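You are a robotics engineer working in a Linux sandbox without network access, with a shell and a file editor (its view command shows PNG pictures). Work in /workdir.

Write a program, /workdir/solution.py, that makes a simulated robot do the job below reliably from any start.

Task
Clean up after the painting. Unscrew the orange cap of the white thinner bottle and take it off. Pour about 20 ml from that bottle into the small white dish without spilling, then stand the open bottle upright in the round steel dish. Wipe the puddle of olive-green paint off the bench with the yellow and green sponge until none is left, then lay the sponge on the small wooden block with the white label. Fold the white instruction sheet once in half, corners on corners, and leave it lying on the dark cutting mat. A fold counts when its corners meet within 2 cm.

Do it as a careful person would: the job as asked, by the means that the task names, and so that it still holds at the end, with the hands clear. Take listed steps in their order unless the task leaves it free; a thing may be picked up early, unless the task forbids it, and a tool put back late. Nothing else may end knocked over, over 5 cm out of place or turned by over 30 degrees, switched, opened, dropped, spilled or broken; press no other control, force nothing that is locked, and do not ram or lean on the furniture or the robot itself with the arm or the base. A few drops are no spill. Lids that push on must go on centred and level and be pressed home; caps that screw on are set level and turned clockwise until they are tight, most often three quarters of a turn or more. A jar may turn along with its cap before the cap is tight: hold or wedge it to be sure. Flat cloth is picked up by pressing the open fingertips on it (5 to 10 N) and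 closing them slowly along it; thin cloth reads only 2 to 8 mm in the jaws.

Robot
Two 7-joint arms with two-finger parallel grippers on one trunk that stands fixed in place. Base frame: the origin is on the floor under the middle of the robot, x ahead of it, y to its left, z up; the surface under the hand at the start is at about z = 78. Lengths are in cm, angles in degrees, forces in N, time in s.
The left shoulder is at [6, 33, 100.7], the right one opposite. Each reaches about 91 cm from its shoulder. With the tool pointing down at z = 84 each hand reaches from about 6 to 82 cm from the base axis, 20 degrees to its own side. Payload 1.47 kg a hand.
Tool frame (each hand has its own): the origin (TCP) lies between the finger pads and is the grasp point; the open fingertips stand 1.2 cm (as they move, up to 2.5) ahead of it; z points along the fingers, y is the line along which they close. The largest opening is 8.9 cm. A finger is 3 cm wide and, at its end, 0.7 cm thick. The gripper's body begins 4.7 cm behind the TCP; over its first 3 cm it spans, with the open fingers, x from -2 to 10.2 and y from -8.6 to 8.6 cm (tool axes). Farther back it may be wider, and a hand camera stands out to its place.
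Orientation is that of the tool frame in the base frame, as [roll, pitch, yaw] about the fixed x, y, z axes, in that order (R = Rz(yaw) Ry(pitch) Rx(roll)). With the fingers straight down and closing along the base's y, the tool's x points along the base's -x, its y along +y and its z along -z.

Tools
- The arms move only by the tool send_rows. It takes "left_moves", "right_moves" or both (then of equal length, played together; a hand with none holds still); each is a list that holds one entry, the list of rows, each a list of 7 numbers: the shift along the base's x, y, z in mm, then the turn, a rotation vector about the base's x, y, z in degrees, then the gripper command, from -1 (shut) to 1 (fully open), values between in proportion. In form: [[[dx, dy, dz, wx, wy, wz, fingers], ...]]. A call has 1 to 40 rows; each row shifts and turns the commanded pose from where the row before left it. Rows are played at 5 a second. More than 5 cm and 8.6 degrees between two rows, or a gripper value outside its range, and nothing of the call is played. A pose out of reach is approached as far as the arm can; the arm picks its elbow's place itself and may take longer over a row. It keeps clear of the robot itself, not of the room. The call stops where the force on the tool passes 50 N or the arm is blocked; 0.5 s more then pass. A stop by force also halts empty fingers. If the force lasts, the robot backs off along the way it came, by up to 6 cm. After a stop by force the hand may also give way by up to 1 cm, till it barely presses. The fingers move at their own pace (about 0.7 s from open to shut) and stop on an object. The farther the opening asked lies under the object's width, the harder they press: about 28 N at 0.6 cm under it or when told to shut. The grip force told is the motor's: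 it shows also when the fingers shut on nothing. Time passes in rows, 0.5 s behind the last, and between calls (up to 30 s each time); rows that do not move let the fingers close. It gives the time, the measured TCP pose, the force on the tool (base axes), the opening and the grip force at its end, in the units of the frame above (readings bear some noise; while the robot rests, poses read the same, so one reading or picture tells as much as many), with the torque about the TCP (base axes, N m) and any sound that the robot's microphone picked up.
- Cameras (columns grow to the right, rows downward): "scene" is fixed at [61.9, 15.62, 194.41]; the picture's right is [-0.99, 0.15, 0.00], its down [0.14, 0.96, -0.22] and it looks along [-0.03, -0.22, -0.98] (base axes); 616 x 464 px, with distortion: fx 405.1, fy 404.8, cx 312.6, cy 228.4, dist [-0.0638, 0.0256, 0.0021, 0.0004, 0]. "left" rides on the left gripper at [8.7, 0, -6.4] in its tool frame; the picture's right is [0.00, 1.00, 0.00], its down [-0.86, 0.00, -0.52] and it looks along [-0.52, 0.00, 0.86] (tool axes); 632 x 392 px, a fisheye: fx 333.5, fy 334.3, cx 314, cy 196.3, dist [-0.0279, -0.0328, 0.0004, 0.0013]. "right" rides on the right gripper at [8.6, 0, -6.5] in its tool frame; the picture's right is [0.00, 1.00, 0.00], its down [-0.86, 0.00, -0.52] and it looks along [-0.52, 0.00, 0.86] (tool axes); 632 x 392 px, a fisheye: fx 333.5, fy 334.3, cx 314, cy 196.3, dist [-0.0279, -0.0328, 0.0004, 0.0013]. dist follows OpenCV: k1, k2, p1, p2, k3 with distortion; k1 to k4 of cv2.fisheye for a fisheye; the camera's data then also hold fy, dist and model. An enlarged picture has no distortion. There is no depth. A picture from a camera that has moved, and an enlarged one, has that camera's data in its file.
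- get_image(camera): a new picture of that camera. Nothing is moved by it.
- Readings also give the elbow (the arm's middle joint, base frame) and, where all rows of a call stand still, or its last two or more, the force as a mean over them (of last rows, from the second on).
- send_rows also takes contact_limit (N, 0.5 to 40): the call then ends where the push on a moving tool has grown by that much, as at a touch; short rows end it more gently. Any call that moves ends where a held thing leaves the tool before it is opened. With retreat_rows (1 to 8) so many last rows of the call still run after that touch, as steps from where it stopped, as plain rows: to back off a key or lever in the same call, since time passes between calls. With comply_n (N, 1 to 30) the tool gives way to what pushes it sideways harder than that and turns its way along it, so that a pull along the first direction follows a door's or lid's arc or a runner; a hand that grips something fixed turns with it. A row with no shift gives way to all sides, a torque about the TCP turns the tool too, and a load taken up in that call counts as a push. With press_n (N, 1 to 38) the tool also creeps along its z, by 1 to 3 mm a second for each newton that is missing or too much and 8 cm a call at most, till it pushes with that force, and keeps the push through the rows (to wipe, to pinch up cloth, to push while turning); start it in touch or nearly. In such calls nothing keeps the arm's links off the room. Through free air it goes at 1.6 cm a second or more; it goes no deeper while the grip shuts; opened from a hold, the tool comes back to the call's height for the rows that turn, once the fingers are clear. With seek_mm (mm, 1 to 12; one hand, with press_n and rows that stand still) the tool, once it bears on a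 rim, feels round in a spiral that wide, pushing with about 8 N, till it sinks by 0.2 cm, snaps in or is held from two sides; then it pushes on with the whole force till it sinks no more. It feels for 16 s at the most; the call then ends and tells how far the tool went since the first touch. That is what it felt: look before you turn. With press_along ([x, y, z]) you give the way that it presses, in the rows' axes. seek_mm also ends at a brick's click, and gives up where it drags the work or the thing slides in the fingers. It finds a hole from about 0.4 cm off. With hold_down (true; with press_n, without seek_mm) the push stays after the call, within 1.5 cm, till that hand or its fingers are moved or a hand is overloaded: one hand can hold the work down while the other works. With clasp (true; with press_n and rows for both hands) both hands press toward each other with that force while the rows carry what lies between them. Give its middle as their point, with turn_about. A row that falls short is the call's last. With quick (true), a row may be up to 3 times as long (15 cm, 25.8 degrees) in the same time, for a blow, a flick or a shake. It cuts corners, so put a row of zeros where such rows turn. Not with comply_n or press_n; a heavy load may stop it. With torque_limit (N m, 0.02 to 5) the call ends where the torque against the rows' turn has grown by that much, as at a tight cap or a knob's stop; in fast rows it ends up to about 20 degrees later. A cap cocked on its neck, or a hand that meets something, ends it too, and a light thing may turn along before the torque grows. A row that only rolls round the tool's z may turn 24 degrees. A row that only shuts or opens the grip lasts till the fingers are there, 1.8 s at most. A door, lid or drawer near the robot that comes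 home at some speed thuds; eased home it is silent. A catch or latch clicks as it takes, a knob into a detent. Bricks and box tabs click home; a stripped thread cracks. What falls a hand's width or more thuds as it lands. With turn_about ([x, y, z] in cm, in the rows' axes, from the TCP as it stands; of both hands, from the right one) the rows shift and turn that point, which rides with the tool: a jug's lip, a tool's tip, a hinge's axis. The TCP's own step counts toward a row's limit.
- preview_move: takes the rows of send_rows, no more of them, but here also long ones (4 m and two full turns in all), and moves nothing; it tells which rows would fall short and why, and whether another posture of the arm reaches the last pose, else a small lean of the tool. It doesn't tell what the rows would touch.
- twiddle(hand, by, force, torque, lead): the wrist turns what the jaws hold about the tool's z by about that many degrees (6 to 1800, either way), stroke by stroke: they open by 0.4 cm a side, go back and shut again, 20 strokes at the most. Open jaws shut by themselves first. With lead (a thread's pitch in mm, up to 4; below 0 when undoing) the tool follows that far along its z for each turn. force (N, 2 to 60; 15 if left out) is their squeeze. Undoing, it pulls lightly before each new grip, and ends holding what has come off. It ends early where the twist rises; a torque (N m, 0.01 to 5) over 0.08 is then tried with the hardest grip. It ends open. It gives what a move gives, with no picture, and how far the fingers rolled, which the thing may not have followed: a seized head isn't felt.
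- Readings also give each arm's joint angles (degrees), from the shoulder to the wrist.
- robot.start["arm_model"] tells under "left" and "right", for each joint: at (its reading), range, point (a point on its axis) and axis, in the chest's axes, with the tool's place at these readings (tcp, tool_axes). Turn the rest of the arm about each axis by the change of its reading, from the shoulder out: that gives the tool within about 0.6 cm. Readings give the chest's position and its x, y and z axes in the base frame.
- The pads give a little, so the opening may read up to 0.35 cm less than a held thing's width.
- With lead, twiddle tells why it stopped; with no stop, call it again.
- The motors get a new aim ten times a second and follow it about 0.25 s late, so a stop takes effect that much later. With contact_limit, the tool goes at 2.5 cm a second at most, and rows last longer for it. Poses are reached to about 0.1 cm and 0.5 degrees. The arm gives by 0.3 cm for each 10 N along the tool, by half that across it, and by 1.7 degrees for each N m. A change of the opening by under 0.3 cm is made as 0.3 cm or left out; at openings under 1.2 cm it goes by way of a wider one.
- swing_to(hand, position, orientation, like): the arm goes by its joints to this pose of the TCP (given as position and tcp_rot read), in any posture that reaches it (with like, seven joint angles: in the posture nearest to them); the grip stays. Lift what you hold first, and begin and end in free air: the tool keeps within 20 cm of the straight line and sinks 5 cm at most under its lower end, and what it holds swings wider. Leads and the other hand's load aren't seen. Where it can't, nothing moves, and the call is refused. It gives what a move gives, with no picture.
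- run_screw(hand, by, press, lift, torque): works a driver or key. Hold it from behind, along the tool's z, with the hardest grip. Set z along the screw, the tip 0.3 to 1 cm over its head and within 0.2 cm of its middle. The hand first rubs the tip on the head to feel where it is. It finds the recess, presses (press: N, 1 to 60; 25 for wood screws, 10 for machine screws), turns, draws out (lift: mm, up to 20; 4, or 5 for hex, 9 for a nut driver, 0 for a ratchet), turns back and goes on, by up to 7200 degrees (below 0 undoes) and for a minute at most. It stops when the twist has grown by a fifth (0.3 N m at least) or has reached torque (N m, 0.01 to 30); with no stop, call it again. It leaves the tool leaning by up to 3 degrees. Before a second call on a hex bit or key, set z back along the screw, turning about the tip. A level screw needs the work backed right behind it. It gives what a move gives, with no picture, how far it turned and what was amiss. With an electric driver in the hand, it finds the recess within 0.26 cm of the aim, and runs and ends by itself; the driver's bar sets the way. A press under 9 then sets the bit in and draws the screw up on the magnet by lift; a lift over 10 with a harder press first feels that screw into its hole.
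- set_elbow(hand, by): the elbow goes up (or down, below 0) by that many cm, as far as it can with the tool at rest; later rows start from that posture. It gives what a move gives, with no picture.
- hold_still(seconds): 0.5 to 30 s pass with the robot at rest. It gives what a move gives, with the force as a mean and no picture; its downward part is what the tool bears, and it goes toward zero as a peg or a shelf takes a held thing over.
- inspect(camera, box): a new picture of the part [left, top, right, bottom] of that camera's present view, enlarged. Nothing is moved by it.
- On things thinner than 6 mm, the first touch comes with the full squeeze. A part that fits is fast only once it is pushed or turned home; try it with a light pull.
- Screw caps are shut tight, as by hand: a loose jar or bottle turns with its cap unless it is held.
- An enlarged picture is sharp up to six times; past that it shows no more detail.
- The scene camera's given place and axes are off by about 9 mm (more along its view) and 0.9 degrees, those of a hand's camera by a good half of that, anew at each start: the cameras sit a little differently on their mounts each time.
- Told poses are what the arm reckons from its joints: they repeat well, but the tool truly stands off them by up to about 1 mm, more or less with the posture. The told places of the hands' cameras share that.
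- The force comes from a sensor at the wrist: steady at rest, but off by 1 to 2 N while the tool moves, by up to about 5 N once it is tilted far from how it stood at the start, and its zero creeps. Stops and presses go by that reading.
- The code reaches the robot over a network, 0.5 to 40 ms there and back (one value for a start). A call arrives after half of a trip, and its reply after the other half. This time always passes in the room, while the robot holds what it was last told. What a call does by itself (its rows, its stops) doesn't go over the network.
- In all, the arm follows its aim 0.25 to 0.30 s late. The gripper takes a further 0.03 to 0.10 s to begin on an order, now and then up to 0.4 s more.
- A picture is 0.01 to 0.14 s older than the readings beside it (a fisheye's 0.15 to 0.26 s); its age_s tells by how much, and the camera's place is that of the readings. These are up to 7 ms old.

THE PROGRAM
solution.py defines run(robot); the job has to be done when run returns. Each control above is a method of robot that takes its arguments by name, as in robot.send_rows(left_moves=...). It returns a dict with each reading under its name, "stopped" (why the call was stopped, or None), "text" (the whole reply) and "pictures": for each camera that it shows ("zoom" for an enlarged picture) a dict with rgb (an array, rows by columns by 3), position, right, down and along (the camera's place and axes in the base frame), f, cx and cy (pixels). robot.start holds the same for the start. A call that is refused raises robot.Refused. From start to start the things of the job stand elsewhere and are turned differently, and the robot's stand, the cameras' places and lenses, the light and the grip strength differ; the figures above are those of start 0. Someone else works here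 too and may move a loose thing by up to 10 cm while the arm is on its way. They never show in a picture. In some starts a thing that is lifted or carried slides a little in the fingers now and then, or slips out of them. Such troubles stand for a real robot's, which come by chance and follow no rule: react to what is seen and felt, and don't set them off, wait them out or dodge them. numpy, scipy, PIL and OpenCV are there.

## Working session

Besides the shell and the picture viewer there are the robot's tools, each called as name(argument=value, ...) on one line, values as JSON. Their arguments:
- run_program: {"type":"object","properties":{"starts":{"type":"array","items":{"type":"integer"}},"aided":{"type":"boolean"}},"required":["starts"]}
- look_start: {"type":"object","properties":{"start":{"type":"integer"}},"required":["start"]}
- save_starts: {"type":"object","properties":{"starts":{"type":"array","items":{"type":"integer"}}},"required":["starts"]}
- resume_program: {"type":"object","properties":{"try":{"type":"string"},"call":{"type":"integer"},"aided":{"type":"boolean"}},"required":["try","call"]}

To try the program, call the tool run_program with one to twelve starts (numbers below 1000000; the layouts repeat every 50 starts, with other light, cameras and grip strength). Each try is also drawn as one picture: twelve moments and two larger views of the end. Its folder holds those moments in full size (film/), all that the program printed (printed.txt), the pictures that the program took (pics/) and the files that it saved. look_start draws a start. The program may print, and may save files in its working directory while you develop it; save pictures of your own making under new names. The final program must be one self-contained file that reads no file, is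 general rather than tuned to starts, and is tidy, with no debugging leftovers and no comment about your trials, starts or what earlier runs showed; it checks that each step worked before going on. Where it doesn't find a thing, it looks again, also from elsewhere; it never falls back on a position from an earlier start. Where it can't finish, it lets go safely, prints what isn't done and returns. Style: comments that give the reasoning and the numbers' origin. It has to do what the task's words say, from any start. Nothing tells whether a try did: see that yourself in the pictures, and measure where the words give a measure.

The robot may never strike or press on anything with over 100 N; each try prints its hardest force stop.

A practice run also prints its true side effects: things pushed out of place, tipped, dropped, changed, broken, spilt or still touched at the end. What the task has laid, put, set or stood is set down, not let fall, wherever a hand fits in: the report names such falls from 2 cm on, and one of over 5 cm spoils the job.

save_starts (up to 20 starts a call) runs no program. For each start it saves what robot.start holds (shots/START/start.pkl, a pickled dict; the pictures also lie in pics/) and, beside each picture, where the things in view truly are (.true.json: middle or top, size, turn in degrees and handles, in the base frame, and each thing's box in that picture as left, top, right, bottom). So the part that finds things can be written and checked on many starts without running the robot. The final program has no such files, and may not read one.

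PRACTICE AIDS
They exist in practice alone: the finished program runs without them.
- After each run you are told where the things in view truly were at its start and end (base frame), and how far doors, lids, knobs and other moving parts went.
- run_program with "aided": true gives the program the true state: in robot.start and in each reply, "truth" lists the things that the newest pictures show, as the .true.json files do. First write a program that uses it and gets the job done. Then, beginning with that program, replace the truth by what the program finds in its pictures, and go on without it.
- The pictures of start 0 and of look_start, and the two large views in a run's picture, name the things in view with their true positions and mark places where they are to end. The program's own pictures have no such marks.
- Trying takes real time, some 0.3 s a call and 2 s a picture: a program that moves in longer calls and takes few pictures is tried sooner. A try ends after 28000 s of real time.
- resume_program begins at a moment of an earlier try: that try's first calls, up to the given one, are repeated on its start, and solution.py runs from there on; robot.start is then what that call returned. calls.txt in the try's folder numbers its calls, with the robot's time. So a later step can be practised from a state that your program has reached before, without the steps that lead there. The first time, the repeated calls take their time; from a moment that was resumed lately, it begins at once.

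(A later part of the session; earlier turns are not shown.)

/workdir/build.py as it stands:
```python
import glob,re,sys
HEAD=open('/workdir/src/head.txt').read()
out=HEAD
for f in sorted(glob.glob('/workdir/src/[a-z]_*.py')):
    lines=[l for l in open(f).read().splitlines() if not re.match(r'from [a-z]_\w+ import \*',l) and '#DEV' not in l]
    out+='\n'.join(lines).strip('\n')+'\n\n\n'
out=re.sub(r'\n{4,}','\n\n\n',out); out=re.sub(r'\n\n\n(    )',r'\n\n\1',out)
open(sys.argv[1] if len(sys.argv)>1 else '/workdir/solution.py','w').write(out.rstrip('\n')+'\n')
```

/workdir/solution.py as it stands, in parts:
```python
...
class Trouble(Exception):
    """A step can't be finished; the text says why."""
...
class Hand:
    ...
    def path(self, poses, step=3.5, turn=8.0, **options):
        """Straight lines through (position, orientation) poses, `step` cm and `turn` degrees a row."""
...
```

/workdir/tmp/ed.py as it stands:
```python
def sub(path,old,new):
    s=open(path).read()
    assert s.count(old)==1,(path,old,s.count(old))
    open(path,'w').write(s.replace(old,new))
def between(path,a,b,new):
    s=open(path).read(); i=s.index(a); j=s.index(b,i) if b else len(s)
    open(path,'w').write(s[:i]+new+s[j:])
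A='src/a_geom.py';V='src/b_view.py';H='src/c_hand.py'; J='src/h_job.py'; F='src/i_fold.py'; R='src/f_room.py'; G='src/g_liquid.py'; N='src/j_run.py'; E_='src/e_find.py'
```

```bash
cd /workdir; sed -n 1120,1480p solution.py
```

```text
            views = self.look_around()
            if not self.room.learn(CAP, views):
                self.room.learn(FALLEN, views)
        return FALLEN in self.room.poses

    def lift_standing(self):
        """The left hand lifts the bottle by its cap, and the right one comes in level to its middle."""
        left, right = self.left, self.right
        for _ in range(3):
            # From 0.7 cm over the cap's top, the fingertips cover all of it and stay off the bottle's shoulder.
            if self.take(left, CAP, 90.6, 5.5, 0, CAP_WIDTH, lambda pose: [APPROACH - 90]):
                break
            self.bring_bottle()
        else:
            raise Trouble("the bottle stays out of reach")
        del self.room.poses[CAP]
        left.rise(ON_CAP[2] - 6, step=2.5)
        left.travel(ON_CAP, pointing(APPROACH - 90), step=2.5)
        level, ahead = pointing(APPROACH, 90), heading(APPROACH)
        right.opening = OPEN
        right.travel(WAITING, pointing(APPROACH, 30))
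        right.travel(MEETING - 9 * ahead + 2 * Z, pointing(APPROACH, 50))
        right.travel(MEETING - 7 * ahead, level)
        right.move(MEETING, level, step=1.5)
        if not right.hold(0, BODY_WIDTH):
            raise Slipped("the bottle isn't in the right hand")

    def lift_fallen(self):
        """The right hand takes the lying bottle with its camera on the cap's side, which is the
        same hold as on a standing one, rights it, and the left hand comes down on the cap."""
        left, right = self.left, self.right
        if not self.take(right, FALLEN, 80.9, 7.5, 0, BODY_WIDTH, lambda pose: [pose[2]]):  # fingertips 0.5 cm up
            raise Trouble("the bottle has rolled out of reach")
        del self.room.poses[FALLEN]
        right.rise(CLEAR + 4, step=2.5)
        right.travel(WAITING, pointing(APPROACH, 30))
        right.travel(MEETING, pointing(APPROACH, 45), step=2.5, turn=5)
        right.travel(MEETING - 0.6 * heading(APPROACH), pointing(APPROACH, 90), turn=5)  # it sits nearer the fingertips
        left.opening = 4.5
        left.travel(ON_CAP + 5 * Z, pointing(APPROACH - 90))
        left.move(ON_CAP, step=0.5, contact_limit=4)
        if not left.hold(0, CAP_WIDTH):
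            raise Slipped("the cap isn't in the left hand")

    def uncap(self):
        """The right hand holds the bottle in the air while the left one unscrews the cap."""
        left = self.left
        for shape in DISH, STEEL:  # with the open bottle in hand there is no searching for them
            self.place_of(shape)
        if self.bottle_has_fallen():
            self.lift_fallen()
        else:
            self.lift_standing()
        left.carrying = False
        for _ in range(8):
            # Short turns keep the left camera away from the right one. A bottle's thread rises about 3 mm a turn.
            why = left.call("twiddle", hand="left", by=-150, force=30, torque=1.5, lead=-3)["stopped"]
            if why and self.lift_cap():  # it has come off, or it doesn't turn any more
                return
        raise Trouble("the cap doesn't come off")

    def lift_cap(self):
        """Pulls lightly at the cap; true if the neck is then bare. Else the left hand goes back round it."""
        left, right, on_neck = self.left, self.right, self.left.pos
        left.grip(0)
        if not left.shift(3 * Z, step=0.5, contact_limit=8) and left.hold(0, CAP_WIDTH):
            return True
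        # It sticks, or it has slipped out: back on the neck, or off the bottle.
        left.release(4)
        left.move(on_neck + 3 * Z, step=1)
        view = right.look()
        neck = right.pos + (self.mouth[0] + circle(0.4, 0) - 0.3 * X) @ right.rot.T
        if view.sample(orange(*view.tints), neck[None]).mean() < 0.3:
            return True
        left.move(on_neck, step=1)
        return False

    def put_cap_aside(self):
        """Lays the cap far enough to the left to keep the two arms apart."""
        def cost(points):
            return np.linalg.norm(points[..., :2] - [40, 45], axis=-1) + np.where(points[..., 1] > 22, 0, np.inf)

        left = self.left
        # The fingertips meet the bench with the TCP at 80.5 cm.
        if left.carrying or self.take(left, LOOSE_CAP, 80.8, 5.5, 0, CAP_WIDTH, lambda pose: ANY_SIDE):
            self.put_on_bench(left, LOOSE_CAP, 80.5, 4.5, 8, range(-45, 46, 15), cost)

    def free_left_hand(self):
        """Puts the cap away. One that slips out is left where it falls till the open bottle stands."""
        with suppress(Trouble):
            if self.left.carrying:
                return self.put_cap_aside()
        self.cap_fell = not self.left.loaded
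        self.clear(self.left)

    def see_mouth(self, view=None):
        """Notes how the open bottle sits in the right hand, where it can slide. False if the mouth isn't seen."""
        right = self.right
        pos, rot = right.pos + right.rot @ self.mouth[0], right.rot @ self.mouth[1]
        found = find_mouth(view or right.zoom(pos, 3), pos, rot)
        if found is None:
            return False
        shift, turn = found[0] - pos, turn_of(found[1] @ rot.T)
        # The fit scatters by half a degree, which is a whole step in pouring, so small changes are damped.
        share = 1.0 if np.linalg.norm(shift) > 0.3 or np.linalg.norm(turn) > 2 else 0.3
        self.mouth = right.rot.T @ (pos + share * shift - right.pos), right.rot.T @ matrix(share * turn) @ rot
        return True

    def follow_mouth(self, view=None):
        """As see_mouth, with a second picture if need be."""
        if not self.see_mouth(view) and not self.see_mouth():
            raise Trouble("the bottle's open mouth isn't in sight")

    def holding(self, mouth, way, tilt):
        """The right hand's pose that has the bottle's mouth there, tilted that far toward an azimuth."""
        tipped = np.degrees(np.arctan2(-self.mouth[1][2, 0], self.mouth[1][0, 0]))
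        rot = pointing(way, 90 - tilt - tipped)
        return mouth - rot @ self.mouth[0], rot

    def pouring(self, tilt, lift=0.0, aside=0.0):
        """The pose that pours into the dish at that tilt."""
        dish = at(self.room.poses[DISH], 0)
        way = self.sideways(dish)
        sin, cos = np.sin(np.radians(tilt)), np.cos(np.radians(tilt))
        # The stream leaves the lip a little forward, so the lip stays 0.4 cm short of the middle.
        lip = dish - 0.4 * heading(way) + aside * heading(way + 90)
        under = self.room.highest(lip - np.outer(range(4, 13), heading(way)), 3, [DISH])
        # It is 3.75 cm over the rim, or higher where the bottle's bottom has to clear the block or the like.
        lip[2] = max(84.0, max(under, 79.8) + 1 + BOTTLE_HEIGHT * cos + 1.2 * sin) + lift
        return self.holding(lip + MOUTH * (Z * sin - heading(way) * cos), way, tilt), way

    def go_to_dish(self):
        """Brings the bottle, still too upright to run, over the dish as it stands now."""
        right = self.right
        for _ in range(4):
            before = self.room.poses[DISH]
            for aside, lift in (9, 4), (-9, 4), (12, 14), (-12, 14):  # beside it, or the bottle would hide it
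                right.travel(*self.pouring(45, lift, aside)[0], step=2.5, turn=5)
                if self.room.refind(DISH, [right.look()]):
                    break
            else:
                raise Trouble("the white dish is no longer where it was")
            if apart(before, self.room.poses[DISH]) < 3:
                break
        right.travel(*self.pouring(45, lift=2)[0], step=2.5, turn=5)

    def pour(self):
        """Pours, tilts back, reads the level once it has settled, and tops up if need be."""
        right = self.right
        self.follow_mouth()
        right.travel(MEETING, pointing(APPROACH, 45), turn=5)
        self.go_to_dish()
        tilt, ml = 66.0, 0.0  # by its shape, the bottle would have to be nearly full to run here
        try:
            empty = self.tilt_to(tilt)
            for _ in range(4):
                # Half of a step's 3 ml comes before the level is read, and 3 ml more till the stream ends.
                tilt = self.let_run(tilt, empty, max(DOSE - 4.5, ml + 1))
                ml = poured(self.tilt_to(tilt - 9, wait=3), empty)
                if ml > DOSE - 3.2:  # the least that can be topped up is about twice what is then missing
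                    break
        finally:
            if right.carrying:
                right.path([self.pouring(t)[0] for t in (tilt - 10, 60, 45)] + [self.pouring(45, lift=6)[0]],
                           step=2, turn=4)
        if abs(ml - DOSE) > DOSE / 4:
            raise Trouble(f"the dish holds {ml:.0f} ml")

    def let_run(self, tilt, empty, enough):
        """Tilts on till the dish holds enough ml, and returns the last tilt."""
        running = False
        while tilt < 110:
            ml = poured(self.tilt_to(tilt), empty)
            if ml > enough:
                break
            # A degree gives about 4 ml. The tilt keeps growing: once the stream stalls, it starts with a gulp.
            running = running or ml > 0
            tilt += 0.5 if running else 1 if tilt > 77 else 3
        return tilt

    def tilt_to(self, tilt, wait=0.0):
        """Tilts the bottle over the dish, lets it run, and gives the tint of the dish's wall."""
        right = self.right
        for _ in range(3):
            pose, way = self.pouring(tilt)
            right.move(*pose, step=1.5, turn=2)
            right.arrive(*pose)
            time.sleep(wait)
            view = right.zoom(at(self.room.poses[DISH], DISH.top), 4.8)
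            self.follow_mouth(view)
            rim = find_rim(view, self.room.poses[DISH])
            if rim is not None and apart(rim, self.room.poses[DISH]) < 0.5:
                self.room.poses[DISH] = at(rim, 0)
                return wall_tint(view, rim, way)
            right.path([self.pouring(60)[0], self.pouring(45, lift=2)[0]], step=2, turn=6)
            self.go_to_dish()
        raise Trouble("the white dish isn't seen under the bottle")

    def hand_over(self):
        """The right hand rights the open bottle, and the left one takes it by its neck."""
        left, right = self.left, self.right
        mouth = MEETING + 6.1 * Z
        right.travel(MEETING, pointing(APPROACH, 45), step=2.5, turn=5)
        right.travel(*self.holding(mouth, APPROACH, 0), turn=5)
        left.opening = 4.5
        for _ in range(3):
            self.follow_mouth()
            right.move(*self.holding(mouth, APPROACH, 0), step=1)
            left.travel(mouth + 6 * Z, pointing(APPROACH))
            left.move(mouth + Z, step=1.5)  # the fingertips then cover the neck's 1.5 cm
            if left.hold(0, NECK_WIDTH):
                break
            left.release(4.5)
            left.shift(6 * Z, step=1.5)
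        else:
            raise Trouble("the left hand doesn't get hold of the neck")
        right.release(OPEN)
        right.shift(-7 * heading(APPROACH), step=2)
        right.travel(WAITING, pointing(APPROACH))

    def stand_bottle(self):
        """Held from the side, the bottle can't be lowered into the dish, so it goes there hanging by its neck."""
        left = self.left
        self.hand_over()
        z = 79.4 + BOTTLE_HEIGHT + 1  # the dish's floor is raised by 1.4 cm
        for _ in range(4):
            pose = self.room.poses[STEEL]
            camera = left.outward(pose) - 30
            # The hanging bottle hides what is under it, so the dish is first brought under the camera.
            left.travel(np.maximum(at(pose, z + 5) - 8 * heading(camera), NEAREST), pointing(camera), step=2.5, turn=6)
            seen = self.spot(left, STEEL)
            if apart(seen, pose) > 2:
                continue
            if self.set_down(left, seen, z, 1.8, 5):  # on the rim it would bear 2.75 cm higher
                break
        else:
            raise Trouble("the bottle can't be stood in the steel dish")
        self.room.poses[BOTTLE] = at(seen, 0)
        mouth = at(seen, z - 1)
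        if find_mouth(left.zoom(mouth, 3.5), mouth, pointing(camera, 90)) is None:
            raise Trouble("the bottle doesn't stand upright in the steel dish")
        left.park()

    # ---- the paint

    def take_sponge(self):
        """Ends with the sponge in the right hand; the left one fetches it if need be."""
        def take(hand):
            # The fingertips stay 1 cm over the bench, so that only the sponge bears on it in wiping.
            return self.take(hand, SPONGE, 81.3, OPEN, 4.4, SPONGE_WIDTH, lambda pose: [pose[2], pose[2] + 180])

        left, right = self.left, self.right
        for _ in range(3):
            if take(right):
                del self.room.poses[SPONGE]
                right.shift(Z * 5.5, step=1.5)
                return
            right.park()
            if not take(left):
                break
            self.put_on_bench(left, SPONGE, SPONGE_BEARS, OPEN, 6.5, ANY_SIDE, self.between_hands(SPONGE))
        raise Trouble("the sponge is out of reach")

    def paint_left(self, middle):
        """The places where the left camera sees paint, on a grid round the puddle's middle."""
        left = self.left
        left.travel(*vantage(middle, 40, pointing(left.outward(middle), 23)))  # from straight above, past the bottle
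        view = left.zoom(middle, 15)
        left.park()
        plan = Plan(view, middle, 13, BENCH, 0.0625)
        redness, warmth, _ = (plan.draw(tint) for tint in view.tints)
        bench = plan.seen.copy()
        sight = plan.points - view.position
        for shape in self.room.poses:  # a thing hides the bench behind it as well
            for z in np.linspace(BENCH, self.room.taken[shape][3], 7):
                bench &= self.room.gaps(shape, view.position + sight * ((z - view.position[2]) / sight[..., 2:])) > 0.6
        sheet = self.room.poses[SHEET]
        bench &= (plan.points - at(sheet, 0)) @ heading(wrap(sheet[2], 180)) < -14  # short of the dark mat under it
        # A fifth of the paint's full step in redness also finds thin smears; glare is told by its low warmth.
        paint = bench & (redness < np.median(redness[bench]) - 0.075) & (warmth > 0.3)
        paint = ndimage.binary_opening(paint, np.ones((2, 2)))
        return plan.points[::4, ::4], paint.reshape(len(paint) // 4, 4, -1, 4).mean((1, 3))

    def wiping_room(self, grid, camera):
        """Where the sponge's middle may go, with the hand turned that way."""
        points = grid[::2, ::2, None]
        outline = oblong(9.4, 6.6, 0, 0.5)[::3] @ matrix(Z * camera).T
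        outline = np.vstack([outline, (outline + np.roll(outline, 1, 0)) / 2])
        hand = hand_points(Z * 3.5, pointing(camera), 4.6)
        room = np.minimum(self.room.clearance(points + outline) - 0.5, self.room.clearance(points + hand) - 1.2)
        room = np.minimum(room, self.room.gaps(SHEET, points + outline).min(-1) - 1.0)
        return cv2.resize(room, grid.shape[1::-1]) > 0

    def wipe(self):
        """Wipes and looks in turn, till the left camera sees no more paint."""
        right, room = self.right, self.room
        self.place_of(SHEET)  # the sponge has to keep off it
        views = self.look_around()  # what stands round the puddle may have been moved by now
        for shape in DISH, SPONGE, BLOCK:
            room.refind(shape, views)
        if room.puddle is None:
            room.find_puddle(views)
        if room.puddle is None:
            raise Trouble("no puddle was found")
        middle = room.puddle.mean(0)
        self.take_sponge()
        aside = at(middle - 22 * Y, 87.5)
        self.carry(right, aside, right.rot, 4.0, SPONGE)
        for round_ in range(16):
            grid, paint = self.paint_left(middle)
            if round_ == 0:
                # The paint may have drawn together; the faint film that it leaves is wiped as well.
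                paint = np.maximum(paint, np.linalg.norm(grid[:, :, None] - room.puddle, axis=-1).min(-1) < 0.4)
            if paint.sum() / 16 < 0.035:  # square cm; the camera's grain gives half of that
                return
            rooms = {camera: self.wiping_room(grid, camera) for camera in range(-90, 181, 30)}
            # Beads that one part of the sponge leaves are taken up by another, so the parts take turns.
            end = (1, 0, -1, 0)[round_ % 4]
            camera, allowed, stops = plan_wipe(paint, rooms, end)
            if not stops:
                break
            rot = pointing(camera)
            right.travel(aside, rot)
            for stop in stops:
                self.rub(grid[stop], grid[allowed], rot, radius=1.5 if round_ and end else 2.5, dabs=0 if end else 8)
            right.travel(aside, rot, step=2.5)
        raise Trouble(f"about {paint.sum() / 16:.2f} square cm of paint are left")

    def rub(self, spot, allowed, rot, radius, dabs):
        """Lands the sponge on the paint, which soaks up the bulk, and then wipes in slow rounds:
        a straight or fast stroke would only push beads of paint ahead of it. Dabs, each a little
        elsewhere, then blot what the rounds have passed over."""
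        def near(offset, z):
            return at(allowed[np.argmin(np.linalg.norm(allowed - spot - offset, axis=1))], z), rot

        right = self.right
        right.path([(at(spot, 87.0), rot), (at(spot, 82.6), rot)], step=2.5)
        if not right.touch(2.5, limit=2):
            raise Trouble("the sponge doesn't meet the bench")
        z = right.pos[2]
        right.path([near(heading(angle) * radius * min(angle / 270, 1, (720 - angle) / 90), z)
                    for angle in range(45, 721, 45)], step=0.7, press_n=4)
        z = right.pos[2]
        # Steps of the golden angle spread the dabs evenly; 0.2 cm deeper than for 4 N makes it about 5 N.
        offsets = [0.5 * np.sqrt(count) * heading(137.5 * count) for count in range(dabs)]
        right.path([near(offset, z + lift) for offset in offsets for lift in (1.0, -0.2, -0.2, 1.0)], step=0.7)
        right.move(at(right.pos, 87.0), step=1.5)

    def lay_sponge(self):
        """Lays the sponge along the block's middle, and checks that it is seen up there."""
        right, room = self.right, self.room
        self.left.park()
        z = SPONGE_BEARS + BLOCK.top - BENCH
        for _ in range(5):
            if not right.carrying:
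                self.take_sponge()
            pose = self.place_of(BLOCK)
            label = at(pose, 0) - 5 * heading(pose[2])
            rot = self.roomiest(right, at(pose, z), [pose[2], pose[2] + 180], OPEN, [BLOCK])
            # The sponge hides what is under it, so the label is first brought under the camera.
            right.rise(88)
```

```bash
cd /workdir; sed -n 1480,1870p solution.py
```

```text
            right.rise(88)
            right.travel(np.maximum(at(label - 4 * rot[:, 0], 96), NEAREST), rot, step=2.5, turn=6)
            seen = self.spot(right, BLOCK)
            if apart(seen, pose) > 2 or abs(wrap(seen[2] - pose[2])) > 15:
                continue
            if self.set_down(right, seen, z, 2.2, OPEN):
                room.poses[SPONGE], room.taken[SPONGE] = seen, (*ROOM_TAKEN[SPONGE][:3], 83.0)
                if apart(self.spot(right, SPONGE), seen) < 2.5:
                    return right.park()
        raise Trouble("the sponge can't be laid on the block")


# ------------------------------------------------------------------- the sheet

LENGTH, WIDTH = 29.7, 21.0  # A4


def steps_down(image, axis):
    """How far the light falls from the 0.3 cm before each cell (0.05 cm) to the 0.3 cm behind it.
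    Paper against the mat gives the full 0.5, a printed line much less."""
    return np.clip(ndimage.correlate1d(image, np.r_[np.ones(6), 0, -np.ones(6)] / 6, axis), -0.1, 0.5)


def light_at(view, pose, along, across, turn):
    """The light on a grid round the far end of a sheet at `pose`, the grid turned by `turn`."""
    grid = np.dstack([*np.meshgrid(along, across, indexing="ij"), np.zeros((len(along), len(across)))])
    return view.sample(view.logs[..., 2], SHEET.placed(pose, grid @ matrix(Z * turn).T + [LENGTH / 2, 0, 78.35]))


def find_end(view, pose):
    """How far ahead the paper's far end lies against the dark mat, up to 4 cm either way from
    where a sheet at `pose` has it, and how it is turned. None if it isn't seen."""
    along, turns = np.arange(-4.5, 4.5, 0.05), np.arange(-9, 9.1, 0.33)
    across = np.arange(-9, 9, 0.1)
    fronts = np.array([steps_down(light_at(view, pose, along, across, turn), 0).mean(1) for turn in turns])
    fronts = ndimage.gaussian_filter(fronts, 2.5)  # the clipped steps have flat tops
    best, row = np.unravel_index(np.argmax(fronts), fronts.shape)
    return (along[row], turns[best]) if fronts.max() > 0.15 else None


def ending_at(pose, end, aside=0.0):
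    """The pose of a sheet whose far end was found like that."""
    turn = pose[2] + end[1]
    return at(pose + LENGTH / 2 * heading(pose[2]) + matrix(Z * turn) @ [end[0] - LENGTH / 2, aside, 0], turn)


def printed(view, pose, end):
    """Whether that end shows the printed side, which has a frame line 0.7 cm inside its edge.
    The line dims the light by 0.15 or more; the blank back varies by under 0.01."""
    band = cv2.blur(light_at(view, pose, end[0] - np.arange(0.4, 1.4, 0.03), np.arange(-8, 8, 0.1), end[1]), (9, 1))
    return np.median(np.median(band, 0) - band.min(0)) > 0.05


def refine_sheet(view, pose):
    """The sheet's pose from its far end and the sides there, as far as they are seen."""
    end = find_end(view, pose)
    if end is None:
        return pose
    across = np.arange(-14, 14, 0.05)
    strip = light_at(view, pose, end[0] - np.arange(0.3, 4, 0.1), across, end[1])
    lefts = ndimage.gaussian_filter1d(steps_down(strip, 1).mean(0), 2.5)
    rights = ndimage.gaussian_filter1d(steps_down(strip[:, ::-1], 1).mean(0)[::-1], 2.5)
    sides = (lefts[:, None] + rights) / 2 * (np.abs(across[:, None] - across - WIDTH - 0.2) < 0.8)
    left, right = np.unravel_index(np.argmax(sides), sides.shape)
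    return ending_at(pose, end, (across[left] + across[right]) / 2 if sides.max() > 0.25 else 0)


class Fold:
    """Folds the near half of the sheet over onto the far half. A full pinch would crumple it, so
    the left hand only arches it, and the right one goes in under the arch and turns the half over.
    Places on the sheet are: along it from the near edge, left of its middle, up from the bench."""

    def __init__(self, job):
        self.job, self.left, self.right, self.room = job, job.left, job.right, job.room
        self.pose = None

    def offset(self, along, left, up=0.0):
        """A shift in the sheet's axes, in the base's."""
        return matrix(Z * self.pose[2]) @ [along, left, up]

    def place(self, along, left, up=0.0):
        return at(self.pose, BENCH) + self.offset(along - LENGTH / 2, left, up)

    def leaning(self, toward, lean, camera):
        """The tool leant toward an azimuth of the sheet, its camera that far round from there."""
        return pointing(self.pose[2] + toward + camera, lean, self.pose[2] + toward)

    def tips(self, place, rot, width=0.0):
        """The pose that has the middle of the fingertips at that place."""
        return self.place(*place) - rot[:, 2] * tip_ahead(width), rot

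    def find(self):
        """Ends with the left hand close over the sheet, which it has just seen there."""
        left = self.left
        left.opening = OPEN
        for _ in range(4):
            pose = self.job.place_of(SHEET)
            self.pose = np.r_[pose[:2], wrap(pose[2], 180)]
            rot = self.leaning(0, 33, 0)  # the camera then looks straight down
            left.travel(*self.tips((11, 0, 22), rot, OPEN))
            left.move(*self.tips((11, 0, 14), rot, OPEN))
            seen = self.job.spot(left, SHEET)
            if apart(seen, pose) < 1.5 and abs(wrap(seen[2] - pose[2], 180)) < 5:
                self.pose = np.r_[seen[:2], wrap(seen[2], 180)]
                return
        raise Trouble("the sheet doesn't stay in one place")

    def entry(self, toward, lean, side=0.0):
        """The poses of the shut right hand on its way under the near edge. Its fingers lie one on
        the other at first, 3 cm wide and 1.4 cm thick, and then roll to lie side by side. They go
        in by only 1.5 cm and then rise as the edge does: pushed in further, they would dent it."""
        blade, fork = self.leaning(toward, lean, 90), self.leaning(0, 40, 0)
        lead = 1.5 * np.sin(np.radians(toward))  # coming in aslant, one corner is ahead
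        poses = [self.tips((along - abs(lead), side + lead, up), blade)
                 for along, up in ((-1.3, 0.7), (0.8, 0.7), (1.8, 1.3), (2.4, 2.8))]
        roll = turn_of(fork @ blade.T)
        for part in 0.25, 0.5, 0.75, 1:
            place = (2.4 + 0.3 * part - abs(lead) * (1 - part), (side + lead) * (1 - part), 2.8 + 0.9 * part)
            poses.append(self.tips(place, matrix(roll * part) @ blade))
        return poses + [self.tips((4.4, 0, 4.6), fork)]

    def plan(self, asides):
        """How far to draw the sheet back and aside, and how the right hand comes in, so that it
        stays clear of what stands in front. Best is straight on and as flat as the knuckles let it."""
        def merit(choice):
            back, aside, toward, lean = choice
            poses = [(pos - self.offset(back, aside), rot) for pos, rot in self.entry(toward, lean)]
            room = min(self.room.clearance(np.vstack([hand_points(*pose, 0) for pose in poses]), [SHEET]),
                       self.room.clearance(np.vstack([arm_points(self.right.shoulder, *pose) for pose in poses])) - 7)
            drawn = abs(back - (self.pose[0] > 68)) / 4 + aside / 8  # a far sheet is better drawn into reach
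            return 2 * min(room, 1.3) - abs(toward) / 40 - (46 - lean) / 12 - drawn

        return max(product((-1, 0, 1), asides, range(-40, 41, 10), (46, 42, 38)), key=merit)

    def arch(self, back, aside, opening):
        """The left fingertips press on the sheet, draw it clear of the model parts beside and behind
        it, and close by 1.6 cm. That far from the edge the arch is wide there, and springs back flat."""
        left = self.left
        rot = self.leaning(0, 10, 0)
        left.path([self.tips((11, 0, up), rot, OPEN) for up in (8, 1.5)])
        unloaded = left.reading("moment")
        if not left.touch(3):
            raise Trouble("the left hand doesn't meet the sheet")
        drag = self.offset(-back, -aside)
        left.shift(drag, step=0.5, press_n=3)
        self.pose = self.pose + drag
        self.room.poses[SHEET] = self.pose.copy()
        for _ in range(6):
            # Both fingertips have to bear: the torque tells how far off the middle the force acts.
            left.grip(OPEN, rows=3, press_n=8)
            axis = left.rot[:, 0]
            off = -100 * (left.reading("moment") - unloaded) @ axis / max(left.reading("force")[2], 1)
            if abs(off) < 1.5:
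                break
            left.send([np.r_[0, 0, 0, axis * -0.8 * np.clip(off / 4.8, -1, 1)]], press_n=8)
        left.grip(opening, rows=5, press_n=8)

    def mouth(self, view):
        """Where the near edge stands highest over a finger's width, and how high."""
        sides, ups = np.arange(-4, 4.1, 0.25), np.arange(0.2, 3, 0.05)
        seen = view.sample(white(*view.tints), np.array([[self.place(0.4, side, up) for side in sides] for up in ups]))
        edge = ndimage.minimum_filter1d(seen, 7, 0, origin=-3) > 0.5  # glints on the bench are smaller
        heights = ndimage.median_filter(np.where(edge.any(0), ups[edge.argmax(0)], ups[-1]), 3)
        room = np.minimum(ndimage.minimum_filter1d(heights, 13), 2.2) - 0.05 * np.abs(sides)
        best = 6 + np.argmax(room[6:-6])
        return sides[best], room[best]

    def go_under(self, toward, lean):
        """The shut right fingers go in under the arch, and the left hand lets it down on them.
        Returns the rest of their way in."""
        left, right = self.left, self.right
        front, blade = self.entry(toward, lean)[0]
        right.opening = 0
        right.travel(front + self.offset(-4, 0, 17), blade)
        right.path([(front + self.offset(-1, 0, 6), blade), (front, blade)], step=2)
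        side, height = self.mouth(right.look())
        if height < 1.5:  # their upper edge is 1.2 cm above the bench
            raise Trouble("the sheet doesn't arch")
        poses = self.entry(toward, lean, side)
        right.path(poses[:3], step=0.5)
        left.grip(OPEN, rows=3, press_n=5)
        return poses[3:]

    def press(self, place, rot, opening):
        """The left hand lets go of the sheet, if it holds it, and holds it down at another place."""
        left = self.left
        left.opening = opening
        left.travel(*self.tips(np.add(place, (0, 6, 8)), rot, opening))
        left.call("set_elbow", hand="left", by=20)  # or the forearm would come down on the standing bottle
        left.move(*self.tips(np.add(place, (0, 0, 2.8)), rot, opening), step=1.5)
        if not left.touch(3.2, limit=4):
            raise Trouble("the left hand doesn't meet the sheet")
        left.shift(-0.4 * Z)  # the arm gives: this brings the force to about 6 N

    def let_go(self, *away):
        """The left hand leaves the sheet straight up, so as not to drag it, and then goes that far away."""
        left = self.left
        left.path([(left.pos + 2 * Z, left.rot), (left.pos + self.offset(*away), left.rot)], step=2)

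    def lift(self, way_in):
        """With the far half held, the right hand goes on in, spreads its fingers, and turns the
        near half over on them."""
        left, right = self.left, self.right
        self.let_go(4, 2, 8)
        left.move(*self.tips((23, 6, 12), self.leaning(-20, 33, 0), OPEN))
        self.pose = refine_sheet(left.look(), self.pose)
        self.press((26.5, 7.3, 0), self.leaning(-68, 57, 0), 4.5)  # flat and from the side, out of the flap's way
        right.path(way_in[:-1], step=0.7)
        right.path(way_in[-1:], step=0.7)
        view = right.look()
        backs = np.array([[[1.5, side, ahead] for side in np.linspace(-0.4, 0.4, 5)] for ahead in (1.2, 1.6, 2.0)])
        covered = view.sample(view.tints[2], right.pos + backs @ right.rot.T).max()
        if covered < -0.7:  # the black fingers themselves are seen
            raise Trouble("the sheet doesn't lie on the right hand")
        fork = self.leaning(0, 40, 0)
        right.opening = OPEN
        right.move(*self.tips((4.9, 0, 4.8), fork, OPEN))
        right.grip(OPEN)
        # An arc round the middle of the sheet, a little too tight, so that the paper creeps up the fingers.
        arc = (6.5, 0, 5.3), (8.7, 0, 6.1), (11.3, 0, 7.3), (13.5, 0, 7.9)
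        right.path([self.tips(place, fork, OPEN) for place in arc], step=1)
        # Back from the parts behind the sheet; beyond x = 67 the hands would also be at full stretch.
        drag = self.offset(-max(self.pose[0] - 67, 1.5), 0)
        shift_both(left, right, drag)
        self.let_go(0, 12, 7)
        self.pose = self.room.poses[SHEET] = refine_sheet(left.look(), self.pose + drag)

    def align(self):
        """Lays the flap's edge on the far edge. White on white can't be measured, so the flap is
        first drawn too far, till its edge shows against the dark mat."""
        right = self.right
        # At this height the fingers' lower edges are 0.6 cm over the mat. The flap springs against
        # them and goes along; any higher it would slip, any lower the whole sheet would go.
        fork, low = self.leaning(0, 40, 0), 1.85
        arc = (16.5, 0, 7.7), (18.7, 0, 6.3), (20, 0, 4.5), (20.5, 0, low)
        right.path([self.tips(place, fork, OPEN) for place in arc], step=1)
        along = 22.0  # the flap reaches 2 to 7 cm past the fingertips
        for _ in range(9):
            right.move(*self.tips((along, 0, low), fork, OPEN), step=1)
            view = right.look()
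            end = find_end(view, self.pose)
            if end is None:
                raise Trouble("the sheet's far end is out of sight")
            ahead, turn = end
            if printed(view, self.pose, end):
                # Still the lower half's end. If that has gone ahead, the whole sheet slides: ease off.
                self.pose = self.room.poses[SHEET] = ending_at(self.pose, end)
                along, low = along - ahead, low + 0.2 * (ahead > 0.7)
            elif ahead - abs(np.radians(turn)) * WIDTH / 2 > 0.5:
                break
            along += 1.25
        else:
            raise Trouble("the flap doesn't come over")
        # A flap that lies askew has swung about the fold. Creasing lets out another 0.5 cm of it.
        right.move(*self.tips((along - ahead - 0.5, -0.17 * turn, low), matrix(-Z * turn) @ fork, OPEN), step=0.5)
        if not right.touch(3):
            raise Trouble("the right hand doesn't meet the flap")

    def dab(self, thumb, along, side, high=3):
        """The shut right fingers come down from that height and press on one spot."""
        right = self.right
        right.path([self.tips((along + 0.7, side, high), thumb), self.tips((along, side, 0.9), thumb)], step=1.5)
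        # The arm gives, which makes about 6 N of this. Each press ends in free air, where the
        # tool stands as commanded; else the next one would be reckoned from too high up.
        right.shift(-Z, step=0.5)
        right.shift(2.8 * Z, step=1.5)

    def crease(self):
        """The left hand pins the flap, and the right one presses the fold flat, spot by spot: a
        stroke along it would drag the paper."""
        right = self.right
        self.press((27.3, 7.5, 0), self.leaning(-60, 40, 90), 0.0)
        right.shift(self.offset(-2, -2, 5), step=1.5)
        thumb = self.leaning(0, 25, 90)
        right.opening = 0
        right.move(*self.tips((17.5, -2, 8), thumb))
        for side in 0, 6, -6:  # 2 cm from the fold, which gathers the loop there
            self.dab(thumb, 17.2, side, 5)
        for side in -9, -6, -3, 0, 3, 6:
            self.dab(thumb, 15.8, side)
        self.let_go(0, 8, 10)
        right.shift(self.offset(0, -10, 12))

    def outline(self):
        """The far end and the fold, as find_end gives them, seen from above. Both hands are then parked."""
        left = self.left
        self.right.park()
        left.opening = OPEN
        left.travel(*vantage(self.place(22, 0), 34, self.leaning(-10, 31, 0)))
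        view = left.look()
        left.park()
        return find_end(view, self.pose), find_end(view, at(self.place(LENGTH, 0), self.pose[2] + 180))

    def flatten_edge(self, ahead):
        """Presses the middle of the flap's edge, which lies that far ahead. Where the right hand
        went under it, it may be kinked, and that would lift a corner."""
        right = self.right
        thumb = self.leaning(10, 42, 90)  # leant this far, the arm reaches the sheet's far end
        right.opening = 0
        right.travel(*self.tips((24, 0, 14), thumb))
        for side in -2.5, 0, 2.5:
            self.dab(thumb, LENGTH + ahead - 0.1, side)
        right.shift(self.offset(-5, -10, 12))

    def corners_meet(self):
        """Judged from the folded sheet's outline: a flap that is short, long or askew leaves it
        longer by half as much. The task allows 2 cm."""
        far, near = self.outline()
        if far is None or near is None:
            return False
        gap = 2 * abs(far[0] + near[0] + 0.1) + np.radians(abs(far[1] - near[1])) * WIDTH
        return gap < 2

    def back_out(self):
        """Both hands leave the sheet, which lies down flat again as long as it has no crease."""
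        left, right = self.left, self.right
        if right.pos[2] < CLEAR:
            along = (right.pos - self.place(0, 0)) @ heading(self.pose[2])
            right.shift(self.offset(-5, 0, 4) if along < 8 else self.offset(0, 0, 10), step=1.5)
        left.shift(2 * Z)
        left.rise(CLEAR)
        right.park()

    def run(self):
        """Each new attempt at turning the half over arches the sheet a little higher."""
        for attempt in range(4):
            self.find()
            back, aside, toward, lean = self.plan([0] if attempt else [2.5, 4])
            try:
                self.arch(back, aside, 7.3 - 0.2 * attempt)
                self.lift(self.go_under(toward, lean))
                self.align()
                break
            except Trouble:
                self.back_out()
        else:
            raise Trouble("the near half doesn't come over")
        for _ in range(2):  # a fold that stands open is pressed again
            self.crease()
            far, _ = self.outline()
            if far is not None:
                self.flatten_edge(far[0])
            if self.corners_meet():
                return
        raise Trouble("the folded sheet's corners don't meet")


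# --------------------------------------------------------------- the whole job

def run(robot):
    job = Job(robot)
    undone = []

    def attempt(what, step, *arguments):
        """Does one step; true if it worked. However it fails, the hands still get cleared afterwards."""
        try:
            step(*arguments)
            return True
        except Exception as trouble:
            undone.append(f"{what} ({trouble})")
            return False

    if not attempt("the whole job", job.survey):
        print("Not done:", undone[0])
        return
    if attempt("opening the bottle, pouring and standing it in the steel dish", job.despite_slips, job.uncap, CAP):
        attempt("laying the cap aside", job.free_left_hand)
        attempt("pouring 20 ml into the white dish", job.pour)
        attempt("standing the bottle in the steel dish", job.stand_bottle)
    attempt("clearing the hands", job.clear_hands)
    if job.cap_fell:
        attempt("picking up the fallen cap", job.despite_slips, job.put_cap_aside, LOOSE_CAP)
    attempt("wiping up the paint", job.despite_slips, job.wipe, SPONGE)
    attempt("laying the sponge on the block", job.despite_slips, job.lay_sponge, SPONGE)
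    attempt("clearing the hands", job.clear_hands)
    attempt("folding the sheet", Fold(job).run)
    attempt("clearing the hands", job.clear_hands)
    print("Not done: " + "; ".join(undone) if undone else "The job is done.")
```

```bash
cd /workdir; cat > tmp/e3.py <<'EOF'
import sys; sys.path.insert(0,'tmp')
from ed import *
sub(J,'''            raise Trouble(f"the dish holds {ml:.0f} ml")
''','''            raise Trouble(f"the dish holds {ml:.0f} ml")
        print(f"By its level, the white dish holds {ml:.1f} ml.")
''')
EOF
python tmp/e3.py; python build.py; python -c "import solution; print(solution.run)"; grep -n -E "DEV|open\(|pickle|/workdir" solution.py; awk 'length>120' solution.py; python -m pyflakes solution.py 2>&1 | head; cp solution.py tmp/solution_066.py; md5sum solution.py
```

```text
<function run at 0x7ffb21952b60>
python3.13: No module named pyflakes
31c99ced7a7492389dd76df514589f31  solution.py
```

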